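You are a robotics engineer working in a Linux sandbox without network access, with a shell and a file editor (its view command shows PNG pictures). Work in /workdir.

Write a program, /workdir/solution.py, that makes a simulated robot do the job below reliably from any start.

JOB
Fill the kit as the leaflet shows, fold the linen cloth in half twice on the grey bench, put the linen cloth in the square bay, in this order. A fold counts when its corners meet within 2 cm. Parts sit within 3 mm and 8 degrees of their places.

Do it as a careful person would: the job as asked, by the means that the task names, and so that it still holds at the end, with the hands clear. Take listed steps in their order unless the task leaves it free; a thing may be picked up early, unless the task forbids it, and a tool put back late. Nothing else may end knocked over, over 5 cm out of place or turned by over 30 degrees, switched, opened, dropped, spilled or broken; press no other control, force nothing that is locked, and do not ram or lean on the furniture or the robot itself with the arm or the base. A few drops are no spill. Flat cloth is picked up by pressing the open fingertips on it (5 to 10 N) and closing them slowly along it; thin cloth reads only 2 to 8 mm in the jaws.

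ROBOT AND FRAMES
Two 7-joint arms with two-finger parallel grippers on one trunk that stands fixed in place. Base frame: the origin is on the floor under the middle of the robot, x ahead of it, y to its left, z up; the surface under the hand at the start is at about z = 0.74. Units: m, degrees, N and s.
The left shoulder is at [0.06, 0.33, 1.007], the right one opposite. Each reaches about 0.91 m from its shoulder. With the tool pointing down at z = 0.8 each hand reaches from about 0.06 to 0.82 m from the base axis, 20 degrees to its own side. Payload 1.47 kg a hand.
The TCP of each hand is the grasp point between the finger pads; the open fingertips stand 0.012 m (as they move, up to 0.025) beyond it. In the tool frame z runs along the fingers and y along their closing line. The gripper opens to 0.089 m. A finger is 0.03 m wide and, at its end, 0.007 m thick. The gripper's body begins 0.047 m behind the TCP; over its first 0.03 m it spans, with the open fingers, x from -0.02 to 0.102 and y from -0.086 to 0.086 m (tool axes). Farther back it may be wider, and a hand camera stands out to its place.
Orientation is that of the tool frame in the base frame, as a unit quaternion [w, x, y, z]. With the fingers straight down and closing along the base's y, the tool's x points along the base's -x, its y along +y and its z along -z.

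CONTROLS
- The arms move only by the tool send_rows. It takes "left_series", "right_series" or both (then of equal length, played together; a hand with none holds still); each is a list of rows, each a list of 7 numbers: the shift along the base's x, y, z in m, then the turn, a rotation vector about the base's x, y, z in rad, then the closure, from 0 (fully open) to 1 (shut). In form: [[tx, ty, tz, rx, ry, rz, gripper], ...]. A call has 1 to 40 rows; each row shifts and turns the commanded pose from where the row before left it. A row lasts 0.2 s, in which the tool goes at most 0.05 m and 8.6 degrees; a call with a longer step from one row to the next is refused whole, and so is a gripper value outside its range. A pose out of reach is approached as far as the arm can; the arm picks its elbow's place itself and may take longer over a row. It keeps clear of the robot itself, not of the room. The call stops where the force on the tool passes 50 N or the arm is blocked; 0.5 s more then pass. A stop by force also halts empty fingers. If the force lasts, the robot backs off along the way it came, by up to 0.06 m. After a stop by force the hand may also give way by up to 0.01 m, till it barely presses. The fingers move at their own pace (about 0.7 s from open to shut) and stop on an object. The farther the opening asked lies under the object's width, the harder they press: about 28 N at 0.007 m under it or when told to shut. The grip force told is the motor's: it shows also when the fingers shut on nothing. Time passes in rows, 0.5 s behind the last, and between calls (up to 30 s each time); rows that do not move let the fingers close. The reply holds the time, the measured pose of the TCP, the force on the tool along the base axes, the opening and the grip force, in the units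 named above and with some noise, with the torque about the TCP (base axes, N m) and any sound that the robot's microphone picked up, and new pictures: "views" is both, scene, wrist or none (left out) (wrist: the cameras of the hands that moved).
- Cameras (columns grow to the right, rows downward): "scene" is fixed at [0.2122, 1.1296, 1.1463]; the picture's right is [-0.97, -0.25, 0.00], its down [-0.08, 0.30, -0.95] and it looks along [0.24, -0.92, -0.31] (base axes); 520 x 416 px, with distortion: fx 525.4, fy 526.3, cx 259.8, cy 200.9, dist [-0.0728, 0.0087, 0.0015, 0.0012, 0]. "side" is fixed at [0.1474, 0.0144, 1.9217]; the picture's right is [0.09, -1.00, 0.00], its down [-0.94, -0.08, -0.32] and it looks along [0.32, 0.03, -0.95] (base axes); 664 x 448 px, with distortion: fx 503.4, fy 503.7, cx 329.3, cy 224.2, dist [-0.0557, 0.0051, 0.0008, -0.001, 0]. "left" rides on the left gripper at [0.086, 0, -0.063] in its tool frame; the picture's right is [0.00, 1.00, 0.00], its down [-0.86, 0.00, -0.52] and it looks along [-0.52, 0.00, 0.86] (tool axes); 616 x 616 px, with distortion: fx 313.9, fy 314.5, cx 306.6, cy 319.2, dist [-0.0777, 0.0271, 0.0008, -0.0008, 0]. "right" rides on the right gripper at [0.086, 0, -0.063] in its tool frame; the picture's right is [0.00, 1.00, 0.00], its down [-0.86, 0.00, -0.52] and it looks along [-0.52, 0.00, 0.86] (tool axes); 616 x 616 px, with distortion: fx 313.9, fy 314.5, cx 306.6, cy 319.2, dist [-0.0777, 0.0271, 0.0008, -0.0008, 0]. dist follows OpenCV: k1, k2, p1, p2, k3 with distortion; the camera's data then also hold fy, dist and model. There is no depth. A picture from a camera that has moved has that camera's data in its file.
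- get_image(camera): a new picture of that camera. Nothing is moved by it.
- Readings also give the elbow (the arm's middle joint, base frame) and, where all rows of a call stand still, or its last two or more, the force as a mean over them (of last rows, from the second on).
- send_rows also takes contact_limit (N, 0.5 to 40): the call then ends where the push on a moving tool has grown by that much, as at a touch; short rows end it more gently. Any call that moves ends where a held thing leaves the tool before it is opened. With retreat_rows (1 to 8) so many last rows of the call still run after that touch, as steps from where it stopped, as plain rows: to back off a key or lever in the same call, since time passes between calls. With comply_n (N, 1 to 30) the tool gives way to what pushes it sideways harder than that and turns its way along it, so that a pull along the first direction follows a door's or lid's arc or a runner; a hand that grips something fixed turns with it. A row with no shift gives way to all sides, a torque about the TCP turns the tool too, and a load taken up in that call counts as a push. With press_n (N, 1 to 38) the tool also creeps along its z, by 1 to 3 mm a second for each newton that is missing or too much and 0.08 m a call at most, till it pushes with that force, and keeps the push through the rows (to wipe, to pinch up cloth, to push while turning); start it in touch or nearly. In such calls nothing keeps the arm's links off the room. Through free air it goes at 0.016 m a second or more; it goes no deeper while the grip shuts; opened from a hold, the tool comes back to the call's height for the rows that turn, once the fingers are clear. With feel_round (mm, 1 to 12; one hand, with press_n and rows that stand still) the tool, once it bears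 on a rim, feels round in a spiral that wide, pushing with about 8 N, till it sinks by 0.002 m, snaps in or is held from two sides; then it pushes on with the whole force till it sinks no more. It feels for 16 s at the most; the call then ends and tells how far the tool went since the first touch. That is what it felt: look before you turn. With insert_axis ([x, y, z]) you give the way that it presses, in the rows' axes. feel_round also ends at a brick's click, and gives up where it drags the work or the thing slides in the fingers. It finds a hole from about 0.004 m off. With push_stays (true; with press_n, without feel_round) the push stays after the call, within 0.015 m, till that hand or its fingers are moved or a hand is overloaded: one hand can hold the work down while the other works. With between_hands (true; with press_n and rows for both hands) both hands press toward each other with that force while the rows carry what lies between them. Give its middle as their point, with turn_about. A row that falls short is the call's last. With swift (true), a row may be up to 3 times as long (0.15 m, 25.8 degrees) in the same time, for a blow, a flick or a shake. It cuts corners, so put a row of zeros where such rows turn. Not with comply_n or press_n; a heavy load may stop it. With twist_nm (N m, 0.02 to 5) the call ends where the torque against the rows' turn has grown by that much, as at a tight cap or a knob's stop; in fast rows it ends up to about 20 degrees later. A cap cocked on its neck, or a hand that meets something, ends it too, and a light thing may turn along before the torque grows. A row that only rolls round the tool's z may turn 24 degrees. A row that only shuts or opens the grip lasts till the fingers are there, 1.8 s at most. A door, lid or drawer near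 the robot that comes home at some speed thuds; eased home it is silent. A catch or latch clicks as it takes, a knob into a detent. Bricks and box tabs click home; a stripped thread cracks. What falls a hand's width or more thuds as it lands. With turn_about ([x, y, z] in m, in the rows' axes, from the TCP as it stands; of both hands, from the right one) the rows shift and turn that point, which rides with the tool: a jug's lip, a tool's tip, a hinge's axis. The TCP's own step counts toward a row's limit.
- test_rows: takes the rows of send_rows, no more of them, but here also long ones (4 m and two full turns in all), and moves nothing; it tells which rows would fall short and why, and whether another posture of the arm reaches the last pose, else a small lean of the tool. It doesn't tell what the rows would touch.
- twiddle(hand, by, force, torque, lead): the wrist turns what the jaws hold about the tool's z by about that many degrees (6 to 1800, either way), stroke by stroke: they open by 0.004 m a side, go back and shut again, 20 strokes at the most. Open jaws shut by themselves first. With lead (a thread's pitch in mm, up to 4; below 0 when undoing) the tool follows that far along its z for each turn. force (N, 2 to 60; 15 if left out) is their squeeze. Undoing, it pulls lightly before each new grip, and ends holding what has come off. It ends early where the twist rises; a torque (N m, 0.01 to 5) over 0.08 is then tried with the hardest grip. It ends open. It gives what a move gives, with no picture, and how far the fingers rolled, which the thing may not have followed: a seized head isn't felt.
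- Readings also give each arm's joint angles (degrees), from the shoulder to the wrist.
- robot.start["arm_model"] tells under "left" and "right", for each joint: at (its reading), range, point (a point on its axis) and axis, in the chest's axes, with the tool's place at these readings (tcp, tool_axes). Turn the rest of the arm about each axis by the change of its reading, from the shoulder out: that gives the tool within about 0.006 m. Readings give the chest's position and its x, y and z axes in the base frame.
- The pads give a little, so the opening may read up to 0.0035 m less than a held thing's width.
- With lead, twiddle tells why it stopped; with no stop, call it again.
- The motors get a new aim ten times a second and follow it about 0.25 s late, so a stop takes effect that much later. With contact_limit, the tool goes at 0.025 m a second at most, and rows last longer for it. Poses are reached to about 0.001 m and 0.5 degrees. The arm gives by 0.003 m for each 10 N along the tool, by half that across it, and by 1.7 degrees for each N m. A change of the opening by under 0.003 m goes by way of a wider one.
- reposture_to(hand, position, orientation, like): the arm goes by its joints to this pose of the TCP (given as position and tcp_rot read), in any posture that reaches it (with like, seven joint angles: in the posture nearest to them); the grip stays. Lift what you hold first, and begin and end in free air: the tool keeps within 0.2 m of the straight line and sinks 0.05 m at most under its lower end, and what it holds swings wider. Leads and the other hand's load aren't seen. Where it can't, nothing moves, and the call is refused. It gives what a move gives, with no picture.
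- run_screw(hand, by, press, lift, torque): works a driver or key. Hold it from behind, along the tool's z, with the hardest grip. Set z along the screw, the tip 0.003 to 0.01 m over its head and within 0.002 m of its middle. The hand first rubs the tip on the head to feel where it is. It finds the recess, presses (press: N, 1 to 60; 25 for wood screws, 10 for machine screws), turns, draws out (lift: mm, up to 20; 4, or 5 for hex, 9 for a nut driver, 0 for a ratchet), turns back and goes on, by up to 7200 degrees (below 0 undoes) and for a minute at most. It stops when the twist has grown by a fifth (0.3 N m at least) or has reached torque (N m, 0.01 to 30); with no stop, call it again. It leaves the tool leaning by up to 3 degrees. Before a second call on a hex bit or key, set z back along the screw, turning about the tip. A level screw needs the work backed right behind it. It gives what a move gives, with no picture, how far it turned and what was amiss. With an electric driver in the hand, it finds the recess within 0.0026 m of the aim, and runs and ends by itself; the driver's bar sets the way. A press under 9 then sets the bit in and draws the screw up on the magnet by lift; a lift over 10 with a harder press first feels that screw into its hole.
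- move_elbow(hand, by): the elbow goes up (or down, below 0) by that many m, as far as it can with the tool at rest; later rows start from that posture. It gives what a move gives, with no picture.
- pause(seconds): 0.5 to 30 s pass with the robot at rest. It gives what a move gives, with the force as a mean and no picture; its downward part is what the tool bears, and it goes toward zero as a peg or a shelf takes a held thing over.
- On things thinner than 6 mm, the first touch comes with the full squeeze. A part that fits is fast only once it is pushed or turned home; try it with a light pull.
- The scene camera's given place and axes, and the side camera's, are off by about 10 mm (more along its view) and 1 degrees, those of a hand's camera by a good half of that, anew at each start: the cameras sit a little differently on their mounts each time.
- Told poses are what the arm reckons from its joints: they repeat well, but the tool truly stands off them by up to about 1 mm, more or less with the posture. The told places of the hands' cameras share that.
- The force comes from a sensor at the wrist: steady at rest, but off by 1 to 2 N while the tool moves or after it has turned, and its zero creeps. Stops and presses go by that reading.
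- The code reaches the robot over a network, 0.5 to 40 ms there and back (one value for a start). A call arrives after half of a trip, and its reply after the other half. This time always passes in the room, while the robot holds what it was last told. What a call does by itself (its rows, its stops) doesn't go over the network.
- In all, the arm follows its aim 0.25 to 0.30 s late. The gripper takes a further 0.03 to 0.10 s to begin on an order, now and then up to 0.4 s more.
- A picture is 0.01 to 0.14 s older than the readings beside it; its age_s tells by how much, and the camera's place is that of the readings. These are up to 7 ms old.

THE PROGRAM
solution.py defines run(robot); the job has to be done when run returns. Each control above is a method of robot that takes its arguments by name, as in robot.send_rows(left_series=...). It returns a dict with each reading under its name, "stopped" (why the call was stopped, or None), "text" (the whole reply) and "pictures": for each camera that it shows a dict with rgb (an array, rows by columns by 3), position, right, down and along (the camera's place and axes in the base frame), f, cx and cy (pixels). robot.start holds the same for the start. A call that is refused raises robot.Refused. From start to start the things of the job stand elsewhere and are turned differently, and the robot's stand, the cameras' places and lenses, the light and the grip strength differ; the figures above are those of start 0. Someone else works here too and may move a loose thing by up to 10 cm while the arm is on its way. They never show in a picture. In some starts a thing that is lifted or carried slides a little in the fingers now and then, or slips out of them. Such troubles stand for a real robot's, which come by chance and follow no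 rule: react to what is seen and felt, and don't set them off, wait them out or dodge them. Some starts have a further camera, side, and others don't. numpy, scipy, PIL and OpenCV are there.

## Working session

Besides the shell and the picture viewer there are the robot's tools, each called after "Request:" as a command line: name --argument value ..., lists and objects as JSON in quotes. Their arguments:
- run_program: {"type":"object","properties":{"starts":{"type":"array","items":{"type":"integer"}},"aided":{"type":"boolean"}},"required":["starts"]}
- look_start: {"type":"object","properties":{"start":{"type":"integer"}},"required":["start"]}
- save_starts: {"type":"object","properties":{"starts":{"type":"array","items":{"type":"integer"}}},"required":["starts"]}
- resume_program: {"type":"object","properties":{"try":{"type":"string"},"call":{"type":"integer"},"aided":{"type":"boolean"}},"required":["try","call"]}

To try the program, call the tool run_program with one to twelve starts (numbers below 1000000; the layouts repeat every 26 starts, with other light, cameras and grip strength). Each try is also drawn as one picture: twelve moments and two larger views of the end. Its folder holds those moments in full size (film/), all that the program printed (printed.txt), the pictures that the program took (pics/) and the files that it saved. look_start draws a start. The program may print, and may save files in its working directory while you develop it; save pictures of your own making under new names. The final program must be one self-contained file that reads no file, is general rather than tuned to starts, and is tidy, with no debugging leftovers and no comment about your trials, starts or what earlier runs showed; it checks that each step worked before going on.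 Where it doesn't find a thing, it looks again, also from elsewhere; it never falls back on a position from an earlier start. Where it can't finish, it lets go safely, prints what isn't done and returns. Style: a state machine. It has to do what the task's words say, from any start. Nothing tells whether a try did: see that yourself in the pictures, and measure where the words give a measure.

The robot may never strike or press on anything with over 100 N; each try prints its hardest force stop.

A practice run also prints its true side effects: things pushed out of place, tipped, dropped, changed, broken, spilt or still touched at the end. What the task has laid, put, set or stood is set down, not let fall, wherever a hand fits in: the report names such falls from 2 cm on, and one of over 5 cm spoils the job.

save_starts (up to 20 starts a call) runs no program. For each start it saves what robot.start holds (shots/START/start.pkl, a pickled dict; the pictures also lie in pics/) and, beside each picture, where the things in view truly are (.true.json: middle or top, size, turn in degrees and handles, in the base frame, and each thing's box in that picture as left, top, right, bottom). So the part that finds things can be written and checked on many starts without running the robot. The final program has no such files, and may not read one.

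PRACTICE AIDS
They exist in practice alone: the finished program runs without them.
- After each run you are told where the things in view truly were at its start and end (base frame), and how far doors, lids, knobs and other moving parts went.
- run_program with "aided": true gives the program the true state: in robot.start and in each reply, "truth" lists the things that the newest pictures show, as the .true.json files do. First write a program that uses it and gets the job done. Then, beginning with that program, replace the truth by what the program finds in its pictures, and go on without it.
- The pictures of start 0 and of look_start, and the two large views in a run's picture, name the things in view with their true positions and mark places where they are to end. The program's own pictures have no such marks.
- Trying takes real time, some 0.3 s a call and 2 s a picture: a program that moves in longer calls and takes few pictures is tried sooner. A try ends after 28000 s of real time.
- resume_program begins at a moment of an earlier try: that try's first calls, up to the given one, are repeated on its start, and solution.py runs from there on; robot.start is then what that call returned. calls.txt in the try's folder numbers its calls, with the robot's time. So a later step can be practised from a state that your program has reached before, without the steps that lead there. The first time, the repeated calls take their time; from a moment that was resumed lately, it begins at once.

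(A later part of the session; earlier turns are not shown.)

```bash
cd /workdir; cat src/i_folder.py
```

```text
# --------------------------------------------------------------------------
# Handling the cloth
# --------------------------------------------------------------------------

HOLD_OPENING = 0.001
PINCH_FORCE = 7.0
EDGE_INSET = 0.012
HOVER = 0.08
LOOK_Z = 1.06
FREE_Z = 0.92
TRUNK_FRONT = 0.2
LEFT_STANDBY = (0.36, 0.2)
ATTITUDES = np.array(list(itertools.product((0, 180), range(-60, 61, 15), (0, 15, 30, 42, -15))))
CLOTH_AREAS = ((0.05, -0.38), (0.2, -0.3), (0.2, -0.5), (-0.05, -0.5), (-0.05, -0.28))
DOWNWARD = [0.0, 0.0, -1.0]

# Places to lay the cloth: how far from the bench's front and from the board, and what speaks against them.
BENCH_PLACES = ((0.022, 0.025, 0.0), (0.07, 0.025, 0.5), (0.12, 0.025, 1.0), (0.008, 0.01, 2.0))
STRIP_PLACES = ((0.07, 0.015, 0.0), (0.1, 0.015, 0.3), (0.125, 0.015, 0.6), (0.05, 0.008, 1.5))

# Folding shears the cloth by this much, so it is first laid askew the other way.
FOLDING_SHEAR = 0.008

# The strip is propped on the rim of the bay, so that a finger can get under its end.
OVERHANG = 0.011
PROP_RISE = vec(0.0, -0.012, 0.038)
PROPPED_LENGTH = 0.261
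PROP_FOOT = -0.245

# The path of the lower pad's edge under that end: how far it is past the bay's wall and over the rim, and the opening.
BITE_PATH = ((-0.028, -0.0085, 0.034), (-0.004, -0.0085, 0.034), (-0.004, 0.0, 0.03), (0.004, 0.009, 0.005), (0.005, 0.01, 0.0))

# The packet is carried by an arch of this length; the rear pad's way into the bay: how far short of its end, how high.
ARCH_LENGTH = 0.055
BAY_PATH = ((0.12, 0.038), (0.03, 0.03), (0.012, 0.014), (0.0, 0.008))
BAY_END = (0.0, BAY_MIDDLE[1] + 0.02, FLOOR_Z)


def parked(hand, kit):
    """Where a hand waits out of the other's way."""
    place = vec(0.36, 0.5) if hand.side == "left" else kit.at(-0.03, -0.42, 0.0)[:2]
    return Way(vec(place, LOOK_Z), tool_frame(-180.0))


def holds_cloth(hand):
    return hand.closure > 0.98 and max(0.0006, 0.0003 + FULL_OPENING * (1.0 - hand.closure)) < hand.opening < 0.02


def nip_offset(frame):
    """From the TCP to the lowest edge of the shut fingertips."""
    return frame @ vec(-0.015 * np.clip(frame[2, 0] / 0.17, -1.0, 1.0), 0.0, TIP_BEYOND_TCP)


def slanted(hand, point, inward, tilt):
    """The frame in which the fingers close along inward, and point that way by the tilt."""
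    upright = min((tool_frame(bearing(inward) + side) for side in (90.0, -90.0)), key=lambda frame: abs(hand.roll(point, frame)))
    return turn(np.cross(inward, UP), tilt) @ upright


def nip_way(point, frame, **options):
    return Way(point - nip_offset(frame), frame, **options)


def pad_way(point, frame, side, opening, **options):
    """The waypoint that puts the edge of the pad on one side at a point."""
    pad = frame @ vec(0.0, np.sign(frame[:, 1] @ side) * opening / 2, tip_beyond(opening))
    return Way(point - pad, frame, closure_for(opening), **options)


@dataclass
class Pinch:
    """Where a hand takes the cloth, and the way in which the ridge between its pads should run."""
    hand: Hand
    point: np.ndarray
    ridge: float
    opening: float
    flap: float = 0.0  # length of the cloth that it takes up ahead of the nip
    slack: float = 0.0  # by how much the ridge may run askew
    shift: object = 0.0  # how far the hand goes along the bench from there


@dataclass
class Course:
    """A way to draw hanging cloth out flat: the nips' path, with the fingers' tilt toward the trailing cloth."""
    path: np.ndarray
    tilts: np.ndarray
    back: np.ndarray
    ridge: float
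    middle: np.ndarray
    opening: float
    cost: float = 0.0
    left_aside: object = 0.0  # how far the left nip keeps off the path


@dataclass(eq=False)
class Stance:
    """An attitude of a hand (its flip, how far it stands askew, its lean), and its waypoints at a row of places."""
    hand: Hand
    attitude: np.ndarray
    ways: list
    cost: float
    shift: object = 0.0

    def way(self, index, lift=0.0, **options):
        return Way(self.ways[index].position + self.shift + lift * UP, self.ways[index].frame, **options)

    @cached_property
    def skeletons(self):
        return np.array([self.hand.skeleton(way.position, way.frame) for way in (self.ways[0], self.ways[-1])])


@dataclass
class Plan:
    """For each pinch, the hand's stance at it and along the course."""
    cost: float
    pinches: list = None
    course: Course = None
    takes: list = None
    carries: list = None


def crowding(stances):
    """What speaks against the arms standing so at one time."""
    gap = min((norm(one.skeletons[:, None] - other.skeletons[:, :, None]).min()
               for one, other in itertools.combinations(stances, 2)), default=1.0)
    return np.inf if gap < 0.12 else 3.0 * ramp(gap, 0.18, 0.12)


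def trailing_path(length, run):
    """The path by which cloth that hangs this long is laid and dragged taut."""
    shares = np.array([1.0, 0.75, 0.5, 0.25, 0.1])
    return [(run + 0.02, length + 0.04, 40.0), *zip(run * shares, length * shares ** 0.8, 40.0 * shares)]


def combing_path(length, run):
    """Likewise for cloth that is lowered in front of the bench and drawn in over its edge."""
    return [(run, length + 0.06, 25.0), (run, 0.05, 25.0), (0.05, 0.025, 5.0)]


class Planner:
    """Finds how the hands can stand at the cloth and carry it."""

    def __init__(self, scene):
        self.scene, self.kit, self.obstacles = scene, scene.kit, scene.obstacles()

    def has_room(self, stance, opening):
        gaps = np.array([self.scene.gaps(way.position, way.frame, opening, self.obstacles) for way in stance.ways])
        return np.all(gaps > (0.008, -0.003))

    def allows(self, hand, way):
        opening = FULL_OPENING * (1.0 - way.closure)
        gaps = np.array(self.scene.gaps(way.position, way.frame, opening, self.obstacles))
        return hand.can_take(way.position, way.frame, 0.005) and np.all(gaps > (0.008, -0.002))

    def are_apart(self, stances, opening):
        """Whether grippers that stand so keep clear of each other."""
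        return all(self.scene.gaps(one.position, one.frame, opening, gripper_points(other.position, other.frame, opening))[0] > 0.015
                   for one, other in itertools.permutations([stance.ways[0] for stance in stances], 2))

    def course(self, end, yaw, side, path, opening, depth, cost=0.0):
        """A course in the kit's frame; seen from the left hand toward the right one, the cloth trails left (1) or right (-1)."""
        path, back = np.array(path, float), side * heading(yaw + self.kit.yaw)
        end = self.kit.to_base(end)
        return Course(end + path[:, :2] @ np.array([back, UP]), path[:, 2], back, yaw + self.kit.yaw - 90.0,
                      end + depth / 2 * back, opening, cost)

    def courses(self, depth, width, pinch, best_side=0, yaws=(0, 12, 24, 36), places=BENCH_PLACES):
        """Ways to lay cloth of this size on the bench, each with a last stroke over the pinched flap."""
        length, finish = depth - pinch.flap, [(0.015, 0.01, 0.0), (0.0, 0.003, 0.0), (-pinch.opening, 0.0, 0.0)]
        for yaw, (ahead, aside, awkward), side in itertools.product(yaws, places, (1, -1)):
            half = abs(turn(UP, yaw)) @ vec(depth, width, 0.0) / 2
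            middle = vec(BENCH_FRONT + ahead + half[0], BOARD_Y[0] - aside - half[1], BENCH_Z)
            end = middle + (pinch.flap - depth / 2) * side * heading(yaw)
            starts = [(trailing_path(length, length + trail), 0.5 + (0.15 - trail) / 0.04) for trail in (0.15, 0.11, 0.07)]
            if side < 0:
                to_edge = (2 * half[0] + ahead + 0.03) / heading(yaw)[0] - pinch.flap
                starts = [(combing_path(length, to_edge), 0.0), *starts[1:]]
            for start, cost in starts:
                cost += yaw / 24.0 + awkward + 4.0 * (side == -best_side)
                course = self.course(end, yaw, side, start + finish, pinch.opening, length - pinch.flap, cost)
                if course.path[:, 0].min() - abs(course.back[1]) * width / 2 > TRUNK_FRONT:
                    yield course

    def folding_courses(self, pinch, span, best_side):
        """Ways to lay the halves on each other on the bench, and then again with their left end on the rim."""
        for course in self.courses(CLOTH_SIDE / 2, CLOTH_SIDE, pinch, best_side, (0,), STRIP_PLACES):
            left_nip = self.kit.from_base(course.middle)[1] + span / 2 + PROP_RISE[1]
            shift = (BAY_Y[0] + OVERHANG - EDGE_INSET - left_nip) * heading(self.kit.yaw + 90.0)
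            propped = np.arange(2 * len(course.path) - 1) >= len(course.path) - 1
            yield replace(course, path=np.vstack([course.path[:-1], course.path + shift]), middle=course.middle + shift,
                          tilts=vec(course.tilts[:-1], course.tilts), left_aside=np.outer(propped, PROP_RISE))

    def stances(self, pinch, points, ridge, tilts):
        """The stances in which a hand reaches all the points, tilted as given, with its ridge running this way."""
        hand = pinch.hand
        for attitude in ATTITUDES[abs(ATTITUDES[:, 1]) <= pinch.slack]:
            flip, askew, lean = attitude
            frames = tilts @ tool_frame(ridge + flip + askew, lean)
            ways = [nip_way(point, frame) for point, frame in zip(points, frames)]
            margin = min(hand.reach_margin(way.position, way.frame) for way in ways)
            if margin > 0.008 and all(hand.can_take(way.position, way.frame) for way in ways):
                yield Stance(hand, attitude, ways, (askew / 40.0) ** 2 + (lean / 40.0) ** 2 + ramp(margin, 0.03, 0.0))

    def takes(self, pinches):
        """The best ways for the hands to stand at their pinches at one time with their costs, a few for each way to face."""
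        options = [[stance for stance in self.stances(pinch, (pinch.point, pinch.point + HOVER * UP, pinch.point + pinch.shift),
                                                      pinch.ridge, [np.eye(3)] * 3)
                    if self.has_room(stance, pinch.opening)] for pinch in pinches]
        pairings = [(sum(stance.cost for stance in stances) + crowding(stances), stances) for stances in itertools.product(*options)]
        chosen, counts = [], Counter()
        for cost, stances in sorted(pairings, key=lambda pairing: pairing[0]):
            flips = tuple(stance.attitude[0] for stance in stances)
            if cost < np.inf and counts[flips] < 15 and self.are_apart(stances, pinches[0].opening):
                counts[flips] += 1
                chosen.append((cost, stances))
        return chosen

    def plan(self, pinches, span, courses):
        """The best way to lay the cloth by pinches that are held this far apart."""
        def strain(take, carry):
            flipped, askew, lean = carry.attitude - take.attitude
            return np.inf if flipped else carry.cost + (askew / 25.0) ** 2 + (lean / 20.0) ** 2

        @lru_cache(maxsize=None)
        def best_carry(take, carries, opening):
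            for carry in sorted(carries, key=lambda carry: strain(take, carry)):
                rolls = [take.hand.roll(stance.ways[0].position, stance.ways[0].frame) for stance in (take, carry)]
                if strain(take, carry) < best.cost and abs(rolls[1] - rolls[0]) < 170.0 and has_room(carry, opening):
                    return strain(take, carry), carry
            return np.inf, None

        choices, best, has_room = self.takes(pinches), Plan(np.inf), lru_cache(maxsize=None)(self.has_room)
        for course in sorted(courses, key=lambda course: course.cost):
            if not choices or course.cost + choices[0][0] > best.cost:
                break
            tilts = np.array([turn(np.cross(course.back, UP), tilt) for tilt in course.tilts])
            half = span / 2 * heading(course.ridge)
            options = [tuple(self.stances(pinch, path, course.ridge, tilts))
                       for pinch, path in zip(pinches, (course.path - half + course.left_aside, course.path + half))]
            for cost, takes in choices:
                costs, carries = zip(*(best_carry(*pair, course.opening) for pair in zip(takes, options)))
                cost += course.cost + sum(costs)
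                if cost < best.cost and crowding(carries) < np.inf and self.are_apart(carries, course.opening):
                    best = Plan(cost, pinches, course, takes, carries)
        return best


class Folder:
    """The steps by which the hands open, fold and carry the cloth."""

    def __init__(self, rig, scene):
        self.rig, self.kit, self.planner = rig, scene.kit, Planner(scene)
        self.cloth, self.areas = None, itertools.cycle(CLOTH_AREAS)
        self.last_seen = self.kit.at(*next(self.areas), BENCH_Z)
        self.back, self.last_nip, self.doubted = heading(0.0), np.zeros(3), False

    # ---- Moves

    def hands_at_work(self):
        left, right = self.rig.left, self.rig.right
        return [left, right] if self.kit.from_base(left.position)[1] < KIT_Y[1] else [right]

    def rise(self, hand, closure=None):
        hand.move(Way(vec(hand.position[:2], max(hand.position[2], FREE_Z)), closure=closure))

    def approach(self, pinches, stances):
        """Bring the fingers over their pinches; the left arm, which may reach under the right one, is never the higher."""
        for pinch, stance in zip(pinches[::-1], stances[::-1]):
            hand = pinch.hand
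            self.rise(hand, closure_for(pinch.opening))
            high = hand.within_reach(stance.way(0, FREE_Z - stance.ways[0].position[2]), 0.008)
            if hand is self.rig.right:
                hand.travel(high)
            else:
                hand.travel(Way(vec(LEFT_STANDBY, LOOK_Z), tool_frame(-200.0)))
                hand.move(high)
        self.rig.together({stance.hand: [stance.way(0, HOVER)] for stance in stances})

    def withdraw_left(self):
        left, right = self.rig.left, self.rig.right
        if left in self.hands_at_work():
            homeward = 0.04 * heading(bearing(left.shoulder - left.position))
            with suppress(Trouble):
                self.rig.together({left: [Way(left.position + 0.04 * UP + homeward)], right: [Way(right.position + 0.06 * UP)]})
            left.travel(Way(vec(LEFT_STANDBY, LOOK_Z), tool_frame(-200.0)))
        if norm(left.position - parked(left, self.kit).position) > 0.02:
            left.move(parked(left, self.kit))

    def check_unmoved(self, hand, point):
        """Raise if the cloth no longer lies as it did; a second doubt in a row is put down to the camera's slant."""
        try:
            moved = self.cloth.map.has_moved(ClothMap.of_bench(hand.look(), self.kit), point)
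        except Trouble:
            moved = True
        self.doubted = moved and not self.doubted
        if self.doubted:
            raise Trouble("the cloth has moved")

    def check_held(self, *hands):
        if not all(holds_cloth(hand) for hand in hands):
            raise Trouble("the cloth is not in the fingers")

    def pinch(self, plan):
< truncated lines 304-352 >
...opening, step=0.005, rows=5)
                    for past, height, opening in BITE_PATH]
            if all(self.planner.allows(hand, way) for way in ways):
                break
        else:
            raise Trouble("the hand cannot get at the cloth's end")
        self.reach_for(ways[0], wall + 0.1 * outward)
        hand.move(*(move for way in ways for move in (way, Way(rows=2))))
        self.check_held(hand)

    def slip_off(self, opening):
        """Raise the upper of the right hand's slanting fingers, and draw the lower one from under the cloth."""
        hand = self.rig.right
        opened = hand.position + (opening / 2 - 0.003) * np.sign(hand.frame[2, 1]) * hand.frame[:, 1]
        clear = opened - 0.035 * hand.frame[:, 2]
        hand.move(Way(opened, closure=closure_for(opening), rows=6), Way(rows=2), Way(clear, step=0.006), Way(clear + 0.05 * UP, step=0.01))

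    def slide(self, strokes):
        """Press shut fingers on the cloth and draw it along; each stroke is a hand, a point and a shift."""
        pinches = [Pinch(hand, self.on_surface(point), bearing(shift) + 90.0, 0.004, slack=60.0, shift=shift)
                   for hand, point, shift in strokes]
        choices = self.planner.takes(pinches)
        if not choices:
            raise Trouble("the hands cannot get at the cloth")
        stances = choices[0][1]
        self.approach(pinches, stances)
        self.rig.together({stance.hand: [stance.way(0, 0.004, step=0.015)] for stance in stances})
        self.rig.together({hand: [Way(rows=8), Way(hand.position + shift, step=0.003), Way(rows=3)] for hand, _, shift in strokes},
                          press_n=6.0, insert_axis=DOWNWARD)
        self.rig.together({hand: [Way(hand.position + HOVER * UP, step=0.02)] for hand, _, _ in strokes})
        self.withdraw_left()

    def let_go(self):
        """Lower the cloth to the bench if it hangs, open the fingers and lift the hands clear."""
        hands = self.hands_at_work()
        middle = np.mean([hand.position for hand in hands], 0)
        if any(holds_cloth(hand) for hand in hands) and middle[2] > RIM_Z + 0.05:
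            self.last_seen = self.on_free_bench(middle, 0.28)
            for shift in ((self.last_seen - middle) * (1, 1, 0), vec(-0.05, 0.0, BENCH_Z + 0.06 - middle[2])):
                with suppress(Trouble):
                    self.rig.together({hand: [hand.within_reach(Way(hand.position + shift, hand.frame, step=0.01), 0.005)]
                                       for hand in hands}, contact_limit=8.0)
        self.rig.together({hand: [Way(closure=min(hand.closure, closure_for(0.035)), rows=3), Way(rows=2)] for hand in hands})
        lift = max(0.0, FREE_Z - 0.04 - min(hand.position[2] for hand in hands))
        with suppress(Trouble):
            self.rig.together({hand: [Way(hand.position + lift * UP, step=0.02)] for hand in hands})
        self.withdraw_left()

    # ---- Looks

    def on_surface(self, point, thickness=0.0):
        return vec(point[:2], self.kit.surface(point) + thickness)

    def on_free_bench(self, point, margin):
        """The nearest place on the bench right of the kit that lies this far from its ends."""
        x, y, _ = self.kit.from_base(point)
        return self.kit.at(np.clip(x, BENCH_FRONT + margin / 2, 0.25), np.clip(y, BENCH_END + margin, BOARD_Y[0] - margin / 2), BENCH_Z)

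    def look(self):
        """See the cloth from three sides; where it does not show, the next look goes elsewhere."""
        hand, yaws = self.rig.right, (-110.0, -180.0, -250.0)
        self.rise(hand, 0.0)
        for _ in range(3):
            views, place, self.last_seen = [], self.on_free_bench(self.last_seen, 0.15), self.kit.at(*next(self.areas), BENCH_Z)
            for yaw in yaws if hand.roll(hand.position, hand.frame) > 0 else yaws[::-1]:
                hand.travel(hand.within_reach(viewpoint(place, 0.32, yaw, 15.0, 12.0)))
                views.append(hand.look())
            self.cloth = Cloth(views, self.kit)
            self.last_seen = self.cloth.map.middle
            if norm(self.on_free_bench(self.last_seen, 0.15) - place) < 0.09:
                return
        raise Trouble("the cloth lies at the edge of the pictures")

    @property
    def box(self):
        return self.cloth.map.box(self.back)

    def is_open(self):
        return self.cloth.map.lies_flat(self.box, CLOTH_SIDE, CLOTH_SIDE, 0.03, 0.87)

    def skew(self):
        """What one diagonal of the open cloth lacks for the layers to come to lie even, and its ends."""
        box = self.box
        corners = self.cloth.map.quadrangle(box)
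        diagonals = [corners[0::2], corners[1::2]][::1 if box.across[1] > 0.0 else -1]
        first, second = (norm(ends[0] - ends[1]) / np.sqrt(2.0) for ends in diagonals)
        return abs(first + FOLDING_SHEAR - second), diagonals[int(first + FOLDING_SHEAR > second)]

    def strip(self):
        """If the cloth lies folded once with an end over the bay: its middle line, from the bay's wall to its far end."""
        outward, spread = heading(self.kit.yaw - 90.0), self.kit.from_base(self.cloth.map.outline)[:, 1]
        if spread.max() < BOARD_Y[0] or spread.min() > PROP_FOOT - 0.1:
            return None
        part = self.cloth.map.right_of(PROP_FOOT)
        box = part.box(outward)
        if not part.lies_flat(box, box.depth, CLOTH_SIDE / 2, 0.025, 0.88):
            return None
        far, cut = part.quadrangle(box).reshape(2, 2, 3).mean(1)
        wall = far + (cut - far) * (BAY_Y[0] - self.kit.from_base(far)[1]) / ((far - cut) @ outward)
        fits = 0.0 < PROPPED_LENGTH - norm(far - wall) < 0.035 and abs(self.kit.from_base(wall)[0]) < BAY_X[1] - 0.025
        return (wall, far) if fits else None

    def is_folded_twice(self):
        return self.cloth.map.lies_flat(self.box, CLOTH_SIDE / 2, CLOTH_SIDE / 2, 0.016, 0.91)

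    def view_of_bay(self):
        hand = self.rig.right
        self.rise(hand, 0.0)
        hand.travel(hand.within_reach(viewpoint(self.kit.at(*BAY_MIDDLE, FLOOR_Z), 0.25, -150.0, 10.0, 12.0)))
        return hand.look()

    def look_into_bay(self):
        self.cloth = None
        return ClothMap.of_bay(self.view_of_bay(), self.kit)

    def is_stowed(self, packet):
        """Whether the cloth in the bay lies within it and is still folded."""
        places = self.kit.from_base(packet.outline)[:, :2]
        inside = np.all(abs(places - BAY_MIDDLE) < BAY_X[1] + 0.008)
        return inside and packet.lies_flat(packet.box(heading(self.kit.yaw)), CLOTH_SIDE / 2, CLOTH_SIDE / 2, 0.02, 0.88)

    # ---- Opening

    def corner_pinch(self, hand, corner, other):
        """The pinch at a corner, for lifting the edge that leads to another one."""
        edge = int(not other.striped) if corner.striped else int(np.argmax(corner.edges @ (other.tip - corner.tip)))
        along, across = corner.edges[edge], corner.edges[1 - edge]
        ridge = bearing(along if hand is self.rig.left else -along)
        return Pinch(hand, self.on_surface(corner.tip + 0.017 * along + 0.014 * across), ridge, 0.035, 0.03, 45.0)

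    def edge_pinches(self):
        """Pinches at pairs of corners that may end one edge, the likeliest first; the edge that was last held counts for less."""
        pairs = [(np.prod([corner.score if corner.striped else 0.55 * corner.score ** 3 for corner in pair]), pair)
                 for pair in itertools.combinations(self.cloth.corners[:6], 2)
                 if 0.09 < norm(pair[0].tip - pair[1].tip) < CLOTH_SIDE + 0.015]
        pairs += [(0.6 * pair[0].score * pair[1].score, pair) for pair in self.cloth.map.hems()]
        pairs = [(merit * (0.25 if norm((pair[0].tip + pair[1].tip) / 2 - self.last_nip) < 0.06 else 1.0), pair) for merit, pair in pairs]
        ends = [sorted(pair, key=lambda corner: norm(corner.tip - self.rig.left.shoulder))
                for merit, pair in sorted(pairs, key=lambda entry: -entry[0]) if merit > 0.02]
        return [[self.corner_pinch(self.rig.left, left, right), self.corner_pinch(self.rig.right, right, left)] for left, right in ends]

    def plan_opening(self, pinches):
        return self.planner.plan(pinches, 0.235, self.planner.courses(CLOTH_SIDE, CLOTH_SIDE, pinches[0]))

    def open(self, plan):
        """Lift the cloth by two corners, part the hands until the edge between them is taut, and lay it."""
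        carry = plan.carries[1]
        carry.shift = -0.05 * heading(plan.course.ridge)
        self.pinch(plan)
        self.lift(plan, contact_limit=20.0)
        carry.shift = 0.0
        carry.hand.move(carry.way(0, step=0.0015), contact_limit=4.0)
        carry.shift = carry.hand.position - carry.way(0).position
        self.draw(plan)
        self.release(plan)

    def draw_near(self, pinch):
        """Slide the corner of a pinch toward the left hand."""
        corner = min(self.cloth.corners, key=lambda corner: norm(corner.tip - pinch.point))
        point = corner.tip + 0.035 * corner.inward
        toward = self.kit.at(BENCH_FRONT + 0.06, BOARD_Y[0] - 0.06, BENCH_Z) - vec(point[:2], BENCH_Z)
        self.slide([(self.rig.right, point, min(0.06, norm(toward)) * unit(toward))])

    def drape(self, point, ridge):
        """Lift the cloth by one point and draw it out lengthwise, so that other corners come to lie free."""
        pinch = Pinch(self.rig.right, self.on_surface(point), ridge, 0.035, 0.03, 60.0)
        courses = list(self.planner.courses(1.38 * CLOTH_SIDE, CLOTH_SIDE, pinch))
        plan = min((self.planner.plan([replace(pinch, ridge=ridge + flip)], 0.0, courses) for flip in (0.0, 180.0)),
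                   key=lambda plan: plan.cost)
        for step in (self.pinch, self.lift, self.draw, self.release):
            step(plan)

    def drape_by_corner(self):
        """Drape the cloth by a clear-cut corner that lies far from its middle or, if it lies slim, far from its long axis."""
        cloth, box = self.cloth, self.box
        weights = np.array([box.back * (box.depth < 2.2 * box.width), box.across * (box.width < 2.2 * box.depth)])
        corner = max(cloth.corners, key=lambda corner: corner.score * norm(weights @ (corner.tip - box.middle)) ** 2, default=None)
        if corner is None:
            self.drape(cloth.map.middle, 0.0)
        else:
            self.drape(corner.tip + 0.022 * corner.inward, bearing(corner.inward) + 90.0)

    # ---- Folding

    def square(self):
        """Stretch the shorter diagonal of the open cloth, by a little more than it lacks since it springs back."""
        skew, ends = self.skew()
        stretch = min(0.04, skew + 0.002)
        left, right = sorted(ends, key=lambda corner: norm(corner - self.rig.left.shoulder))
        self.slide([(hand, corner - 0.05 * outward, stretch / 2 * outward) for hand, corner, outward in
                    ((self.rig.left, left, unit(left - right)), (self.rig.right, right, unit(right - left)))])

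    def fold_once(self):
        """Lift the open cloth by its middle line and lay it with the half that trailed on top."""
        box, points = self.box, []
        for end in (-1.0, 1.0):
            local = (self.cloth.map.outline - box.at(0.0, end)) @ np.array([box.back, end * box.across]).T
            back = np.median(local[(local[:, 0] > 0.05) & (abs(local[:, 1] + 0.03) < 0.015), 0]) - CLOTH_SIDE / 2
            across = np.median(local[(abs(local[:, 0] - back) < 0.02) & (local[:, 1] > -0.05), 1]) - EDGE_INSET
            points.append(box.at(0.0, end) + back * box.back + across * end * box.across)
        left, right = sorted(points, key=lambda point: norm(point - self.rig.left.shoulder))
        pinches = [Pinch(hand, point, bearing(right - left), 0.04, 0.02) for hand, point in ((self.rig.left, left), (self.rig.right, right))]
        side = int(np.sign(np.cross(right - left, box.back)[2]))
        span = norm(right - left)
        plan = self.planner.plan(pinches, span, self.planner.folding_courses(pinches[0], span, side))
        self.pinch(plan)
        for first, last in ((0, len(plan.course.path) // 2), (len(plan.course.path) // 2, -1)):
            self.lift(plan, first)
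            self.draw(plan, first, last)
        self.release(plan)

    def fold_twice(self):
        """Take the strip by the end that overhangs, and turn that over onto the other end like a page."""
        hand, (wall, far) = self.rig.right, self.strip()
        along, overhang = unit(far - wall), PROPPED_LENGTH - norm(far - wall)
        self.bite(vec(wall[:2], RIM_Z), along)
        start, end = hand.position + nip_offset(hand.frame), far - (0.02 + overhang / 2) * along + 0.005 * self.back + 0.012 * UP
        first_tilt, ways = angle_between(hand.frame[:, 2], -UP), []
        for share in np.linspace(0.0, 1.0, 9)[1:]:
            cosine, sine, _ = heading(180.0 * share)
            point = start + (1.0 - cosine) / 2 * (end - start) + 0.083 * sine * UP
            ways.append(nip_way(point, slanted(hand, wall, along, first_tilt * (1.0 - share) - 20.0 * share), step=0.01))
        self.back, self.last_seen = along, far - CLOTH_SIDE / 4 * along
        hand.move(*ways, Way(rows=2))
        self.check_held(hand)
        self.slip_off(0.04)

    def stow(self):
        """Pin the packet behind its crease, push the crease up to an arch against the pin, and draw the packet into the bay by it."""
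        def pinning(point, back, opening, **options):
            return pad_way(point, slanted(hand, pin, back, min(10.0, np.degrees(0.0025 / opening))), back, opening, **options)

        hand, box = self.rig.right, self.box
        pin = self.cloth.map.quadrangle(box)[2:].mean(0) + ARCH_LENGTH * box.back + 0.004 * UP
        down = pinning(pin, box.back, ARCH_LENGTH + 0.008, step=0.005)
        if not self.planner.allows(hand, down):
            raise Trouble("the hand cannot get at the crease")
        self.reach_for(down, pin)
        hand.move(down)
        hand.move(Way(rows=8), press_n=5.0, insert_axis=DOWNWARD)
        pin[2] += hand.position[2] - down.position[2]
        hand.move(*(pinning(pin, box.back, opening, rows=4) for opening in (0.05, 0.038, 0.025, 0.012, 0.006)),
                  Way(closure=closure_for(HOLD_OPENING)), Way(rows=2))
        back, held = box.back, 0.003 < hand.opening < 0.018
        if held:
            back, end = heading(self.kit.yaw - 90.0), self.kit.at(*BAY_END)
            carried = [pinning(pin + 0.05 * UP - 0.04 * box.back, box.back, 0.006, step=0.005),
                       *(pinning(end + short * back + height * UP, back, 0.006, step=0.008) for short, height in BAY_PATH)]
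            hand.move(*(replace(way, closure=None) for way in carried), Way(rows=2))
            self.check_held(hand)
            pin = end + 0.004 * UP
        hand.move(pinning(pin + 0.006 * UP, back, 0.045, rows=8), pinning(pin + 0.018 * UP, back, 0.06, rows=4),
                  pinning(pin + 0.08 * UP, back, 0.06, step=0.01))
        if not held:
            raise Trouble("the fingers did not get all layers")
```

```bash
cd /workdir; sed -n 300,356p src/i_folder.py; cat src/h_cloth.py
```

```text
        if not all(holds_cloth(hand) for hand in hands):
            raise Trouble("the cloth is not in the fingers")

    def pinch(self, plan):
        """Press the open fingertips on the cloth and close them slowly along it."""
        if plan.course is None:
            raise Trouble("the hands cannot get at the cloth")
        last = plan.pinches[-1]
        self.approach(plan.pinches, plan.takes)
        if self.cloth:
            self.check_unmoved(last.hand, last.point)
        downs = {take.hand: take.way(0, 0.005, step=0.015) for take in plan.takes}
        for down in downs.values():
            down.position += (TIP_BEYOND_TCP - tip_beyond(last.opening)) * down.frame[:, 2]
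        self.rig.together({hand: [down] for hand, down in downs.items()})
        closing = [Way(rows=6), Way(closure=closure_for(HOLD_OPENING), rows=int(last.opening / 0.0035)), Way(rows=3)]
        self.rig.together({hand: closing for hand in downs}, press_n=PINCH_FORCE, insert_axis=DOWNWARD)

    def lift(self, plan, first=0, **options):
        """Lift what is pinched to a waypoint of the course."""
        hands = [carry.hand for carry in plan.carries]
        self.check_held(*hands)
        self.rig.together({hand: [Way(hand.position + HOVER * UP, step=0.015)] for hand in hands})
        if self.rig.together({carry.hand: [carry.way(first, step=0.02), Way(rows=5)] for carry in plan.carries}, **options):
            raise Trouble("the cloth is taut between the hands")
        self.check_held(*hands)

    def draw(self, plan, first=0, last=-1):
        """Draw the hanging cloth out along a part of the course."""
        self.back, self.last_seen, self.last_nip = plan.course.back, plan.course.middle, plan.course.path[-1]
        steps = range(len(plan.course.path))[first + 1:last]
        self.rig.together({carry.hand: [*(carry.way(index, step=0.015) for index in steps), Way(rows=2)] for carry in plan.carries})

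    def release(self, plan):
        """Open the fingers and stroke the pinched ridges down."""
        self.rig.together({carry.hand: [Way(closure=closure_for(plan.course.opening), rows=3), Way(rows=2),
                                        carry.way(-1, step=0.008), Way(rows=2), carry.way(-1, HOVER, step=0.02)]
                           for carry in plan.carries})
        self.withdraw_left()

    def reach_for(self, way, point):
        """Bring the right hand down to just over a waypoint, unless the cloth near a point has moved."""
        hand = self.rig.right
        self.rise(hand, way.closure)
        hand.travel(hand.within_reach(Way(way.position + 0.12 * UP, way.frame), 0.008))
        self.check_unmoved(hand, point)
        hand.move(Way(way.position + 0.02 * UP, step=0.02))

    def bite(self, wall, outward):
        """Work the right hand's lower pad under what overhangs the bay's wall, tilted as far as there is room, and shut the fingers."""
        hand = self.rig.right
        for tilt in (45.0, 40.0, 35.0, 30.0):
            ways = [pad_way(wall + past * outward + height * UP, slanted(hand, wall, outward, tilt), -outward, opening, step=0.005, rows=5)
                    for past, height, opening in BITE_PATH]
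            if all(self.planner.allows(hand, way) for way in ways):
                break
        else:
# --------------------------------------------------------------------------
# Seeing the cloth
# --------------------------------------------------------------------------

CLOTH_SIDE = 0.27
CELL = 0.001
MAP_ORIGIN = np.array([BENCH_FRONT + 0.002, BENCH_END + 0.01])
MAP_GRID = level_grid(np.arange(MAP_ORIGIN[0], 0.42, CELL), np.arange(MAP_ORIGIN[1], BAY_Y[1] + 0.006, CELL), 0.0)
TAN_HUE = (0.19, -0.335)
BLUE_HUE = (-0.34, 0.30)


@dataclass
class Corner:
    """A corner of the cloth's outline, with the directions of its two edges."""
    tip: np.ndarray
    edges: np.ndarray  # the bluer one first
    blue: np.ndarray  # for each edge, how much of it is lined by a stripe
    score: float

    @property
    def inward(self):
        return unit(self.edges.sum(0))

    @property
    def striped(self):
        return self.blue[0] > 0.6 and self.blue[1] < 0.5


@dataclass
class Box:
    """The smallest rectangle around the cloth's outline."""
    middle: np.ndarray
    back: np.ndarray  # toward the edge that trailed when the cloth was laid
    depth: float
    width: float

    @property
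    def across(self):
        return np.cross(self.back, UP)

    def at(self, back, across):
        """The point at these shares of the way from the middle to the sides."""
        return self.middle + back * self.depth / 2 * self.back + across * self.width / 2 * self.across


def disc(radius):
    return cv2.getStructuringElement(cv2.MORPH_ELLIPSE, (2 * radius + 1,) * 2)


def bench_hue(hues):
    """The least tan of the frequent hues."""
    if len(hues) < 100:
        raise Trouble("the bench does not show")
    tries = hues[::len(hues) // 50]
    counts = np.sum(norm(hues - tries[:, None]) < 0.08, 1)
    frequent = tries[counts > 0.3 * counts.max()]
    best = frequent[np.argmin(frequent @ TAN_HUE)]
    return np.median(hues[norm(hues - best) < 0.15], 0)


class ClothMap:
    """The bay and the bench right of it from above: where it shows, where there is cloth, and where its stripes."""

    def __init__(self, kit, shown, cloth, blue):
        self.kit, self.shown, self.cloth, self.blue = kit, shown, cloth, blue
        mask = cv2.morphologyEx(np.uint8(cloth > 0.5), cv2.MORPH_OPEN, disc(1))
        contours = cv2.findContours(mask, cv2.RETR_EXTERNAL, cv2.CHAIN_APPROX_NONE)[0]
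        contour = max(contours, key=cv2.contourArea, default=np.zeros((1, 1, 2), np.int32))
        self.mask = cv2.drawContours(np.zeros_like(mask), [contour], 0, 1, -1)
        self.area = self.mask.sum() * CELL ** 2
        if self.area < 0.004:
            raise Trouble("the cloth does not show")
        self.outline = self.to_base(contour[:, 0])
        self.middle = self.to_base(np.argwhere(self.mask).mean(0)[::-1])

    @classmethod
    def of_bench(cls, view, kit):
        ground = kit.to_base(MAP_GRID)
        beside_kit = kit.surface(ground, 0.003) <= BOARD_Z
        ground[..., 2] = kit.surface(ground) + 0.001
        shown = beside_kit & (view.sample(view.clear, ground) > 0.99)
        hue = view.sample(view.tones, ground)[..., 1:]
        hue = hue - bench_hue(hue[shown & (ground[..., 2] < BOARD_Z)][::20])
        redder_than_tan = hue @ unit((-TAN_HUE[1], TAN_HUE[0]))
        tan = ramp(hue @ unit(TAN_HUE) / norm(TAN_HUE), 0.25, 0.75)
        tan *= ramp(redder_than_tan, np.where(kit.surface(ground, 0.012) > BENCH_Z, 0.16, 0.5), 0.08)
        blue = ramp(hue @ unit(BLUE_HUE) / norm(BLUE_HUE), 0.2, 0.6)
        return cls(kit, shown, cv2.morphologyEx(np.maximum(tan, blue), cv2.MORPH_CLOSE, disc(2)) * shown, blue * shown)

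    @classmethod
    def of_bay(cls, view, kit):
        """The cloth is less red than wood that is as dark."""
        ground, (x, y, _) = kit.to_base(MAP_GRID + (FLOOR_Z + 0.004) * UP), np.moveaxis(MAP_GRID, -1, 0)
        shown = (view.sample(view.clear, ground) > 0.99) & (abs(x) < KIT_X[1]) & (y > KIT_Y[0])
        if not shown.any():
            raise Trouble("the bay does not show")
        warmth = view.sample(view.tones, ground) @ np.float32([0.3, 1.0, 0.0])
        cloth = ramp(np.percentile(warmth[shown], 80) - blur(warmth, 1.0), 0.05, 0.11)
        return cls(kit, shown, cv2.morphologyEx(cloth * shown, cv2.MORPH_OPEN, disc(4)), np.zeros_like(cloth))

    @classmethod
    def agreed(cls, maps):
        """What several maps have in common."""
        looks = np.sum([each.shown for each in maps], 0)
        cloth = np.min([np.where(each.shown, each.cloth, looks > 0) for each in maps], 0)
        return cls(maps[0].kit, looks > 0, cloth, np.sum([each.blue for each in maps], 0) / np.maximum(looks, 1))

    def to_base(self, pixels):
        places = MAP_ORIGIN + CELL * np.asarray(pixels, float)[..., ::-1]
        return self.kit.to_base(np.concatenate([places, np.full_like(places[..., :1], BENCH_Z)], -1))

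    def at(self, image, points):
        return sample(np.float32(image), ((self.kit.from_base(points)[..., :2] - MAP_ORIGIN) / CELL)[..., ::-1])

    def box(self, toward):
        (x, y), size, angle = cv2.minAreaRect(np.float32(self.outline[:, :2]))
        quarters = round(wrap(bearing(toward) - angle) / 90.0)
        return Box(vec(x, y, BENCH_Z), heading(angle + 90.0 * quarters), size[quarters % 2], size[1 - quarters % 2])

    def right_of(self, y):
        """The part that lies right of a line along the kit's x."""
        return ClothMap(self.kit, self.shown, self.mask * (MAP_GRID[..., 1] < y), self.blue)

    def gap(self, point):
        return norm((self.outline - point)[:, :2]).min()

    def lies_flat(self, box, depth, width, slack, share):
        """Whether the cloth fills this share of its box, and that is of this size, or larger by slack at the most."""
        spare = vec(box.depth - depth, box.width - width)
        return self.area > share * box.depth * box.width and spare.min() > -0.015 and spare.max() < slack

    def quadrangle(self, box):
        """Where the lines through the four sides meet, in order round the cloth."""
        lines = []
        for quarter in range(4):
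            outward, along = (turn(UP, 90.0 * quarter) @ side for side in (box.back, box.across))
            depth, width = (box.width, box.depth) if quarter % 2 else (box.depth, box.width)
            u, v = ((self.outline - box.middle) @ np.array([along, outward]).T).T
            side = (abs(u) < 0.36 * width) & (v > depth / 2 - 0.04)
            offset, slope = least_squares(lambda line: 1000.0 * (line[0] + line[1] * u[side] - v[side]),
                                          (depth / 2, 0.0), loss="soft_l1").x
            lines.append(vec((outward - slope * along)[:2], offset))
        pairs = np.stack([lines, np.roll(lines, 1, 0)], 1)
        return box.middle + np.linalg.solve(pairs[..., :2], pairs[..., 2:])[..., 0] @ np.eye(3)[:2]

    def has_moved(self, later, around):
        """Whether a later map shows the outline elsewhere near a place."""
        near = self.outline[(norm(self.outline - around) < 0.1) & (later.at(later.shown, self.outline) > 0.99)]
        return len(near) > 50 and np.percentile([later.gap(point) for point in near[::5]], 35) > 0.007

    def hems(self):
        """Straight sides of the outline that run along or across the stripes, each as its two corners."""
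        hull = cv2.approxPolyDP(cv2.convexHull(np.float32(self.outline[:, :2])), 0.007, True)[:, 0]
        hull = np.column_stack([hull, np.full(len(hull), BENCH_Z)])
        for before, start, end, after in zip(*(np.roll(hull, -shift, 0) for shift in range(4))):
            length, along = norm(end - start), unit(end - start)
            inward = np.cross(UP, along) * np.sign(np.cross(UP, along) @ (self.middle - start))
            if not 0.215 < length < CLOTH_SIDE + 0.025:
                continue
            line = np.linspace(start + 0.02 * along, end - 0.02 * along, 100)
            slopes = np.gradient(self.at(self.blue, line[:, None] + np.arange(0.0, 0.09, 0.002)[:, None] * inward))
            grain = np.cos(np.angle(np.sum((slopes[1] + 1j * slopes[0]) ** 2)))
            score = ramp(abs(grain), 0.7, 0.9) * (0.85 + 0.15 * grain) * ramp(length, 0.2, 0.255)
            score *= ramp(max(self.gap(point) for point in line[::8]), 0.025, 0.012)
            yield [Corner(tip, np.array([way, inward]), np.zeros(2),
                          np.sqrt(score) * np.interp(angle_between(way, neighbour - tip), (45, 70, 115, 150), (0.3, 1, 1, 0.4)))
                   for tip, way, neighbour in ((start, along, before), (end, -along, after))]

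    @cached_property
    def corners(self):
        """The corners of the outline that are about right-angled, the most clear-cut first."""
        path = ndimage.gaussian_filter1d(self.outline, 1.0, 0, mode="wrap")
        lengths = np.cumsum(norm(path - np.roll(path, 1, 0)))
        reach, found = np.arange(0.004, 0.0221, 0.001), []
        for here in np.arange(0.0, lengths[-1], 0.0015):
            arms = np.stack([np.interp(here + np.outer((-1, 1), reach), lengths, axis, period=lengths[-1])
                             for axis in path.T], -1)
            middles, edges = arms.mean(1), unit(np.einsum("ijk,j->ik", arms, reach - reach.mean()))
            angle = angle_between(*edges)
            if not 45.0 < angle < 120.0:
                continue
            along = np.linalg.solve(np.column_stack([edges[0, :2], -edges[1, :2]]), (middles[1] - middles[0])[:2])
            tip = middles[0] + along[0] * edges[0]
            inward = unit(edges.sum(0))
            if self.at(self.mask, tip + 0.012 * inward) < 0.5 or self.at(self.shown, tip + 0.01 * circle(8)).min() < 0.5:
                continue
            crooked = np.sqrt(np.mean(norm(np.cross(arms - middles[:, None], edges[:, None])) ** 2))
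            flaws = vec((angle - 85.0) / 30.0, crooked / 0.001, norm(self.outline - tip).min() / 0.004)
            sideways = unit(inward - (edges @ inward)[:, None] * edges)
            blue = self.at(self.blue, tip + edges[:, None] * (reach + 0.004)[:, None] + 0.0035 * sideways[:, None]).mean(1)
            order = np.argsort(-blue)
            found.append(Corner(tip, edges[order], blue[order], float(np.exp(-0.5 * flaws @ flaws))))
        corners = []
        for corner in sorted(found, key=lambda corner: -corner.score):
            if all(norm(corner.tip - other.tip) > 0.015 for other in corners):
                corners.append(corner)
        return corners


class Cloth:
    """The cloth as several views show it."""

    def __init__(self, views, kit):
        self.views, self.maps = views, [ClothMap.of_bench(view, kit) for view in views]
        self.map = ClothMap.agreed(self.maps)

    @cached_property
    def corners(self):
        """Corners that the views agree on, each at its height over the bench, the most clear-cut first."""
        heights, found = np.arange(0.0, 0.04, 0.001), []
        sightings = [(corner, view, corner.tip + np.outer(heights / (view.place[2] - BENCH_Z), view.place - corner.tip))
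                     for view, each in zip(self.views, self.maps) for corner in each.corners]
        for corner, _, ray in sightings:
            support = np.array([other.score * np.exp(-0.5 * (norm(other_ray - ray) / 0.004) ** 2)
                                * (other.inward @ corner.inward > 0.7) for other, _, other_ray in sightings])
            level = np.argmax(support.sum(0) - heights)
            weights = support[:, level] / support[:, level].sum()
            tip, blue = (weights @ np.array(values) for values in zip(*((s[2][level], s[0].blue) for s in sightings)))
            score = support[:, level].sum() / len(self.views) * np.exp(-heights[level] / 0.04)
            found.append((score + 0.1 * corner.score, Corner(tip, corner.edges, blue, score)))
        corners = []
        for _, corner in sorted(found, key=lambda entry: -entry[0]):
            if all(norm((corner.tip - other.tip)[:2]) > 0.02 for other in corners):
                corners.append(corner)
        return corners
```

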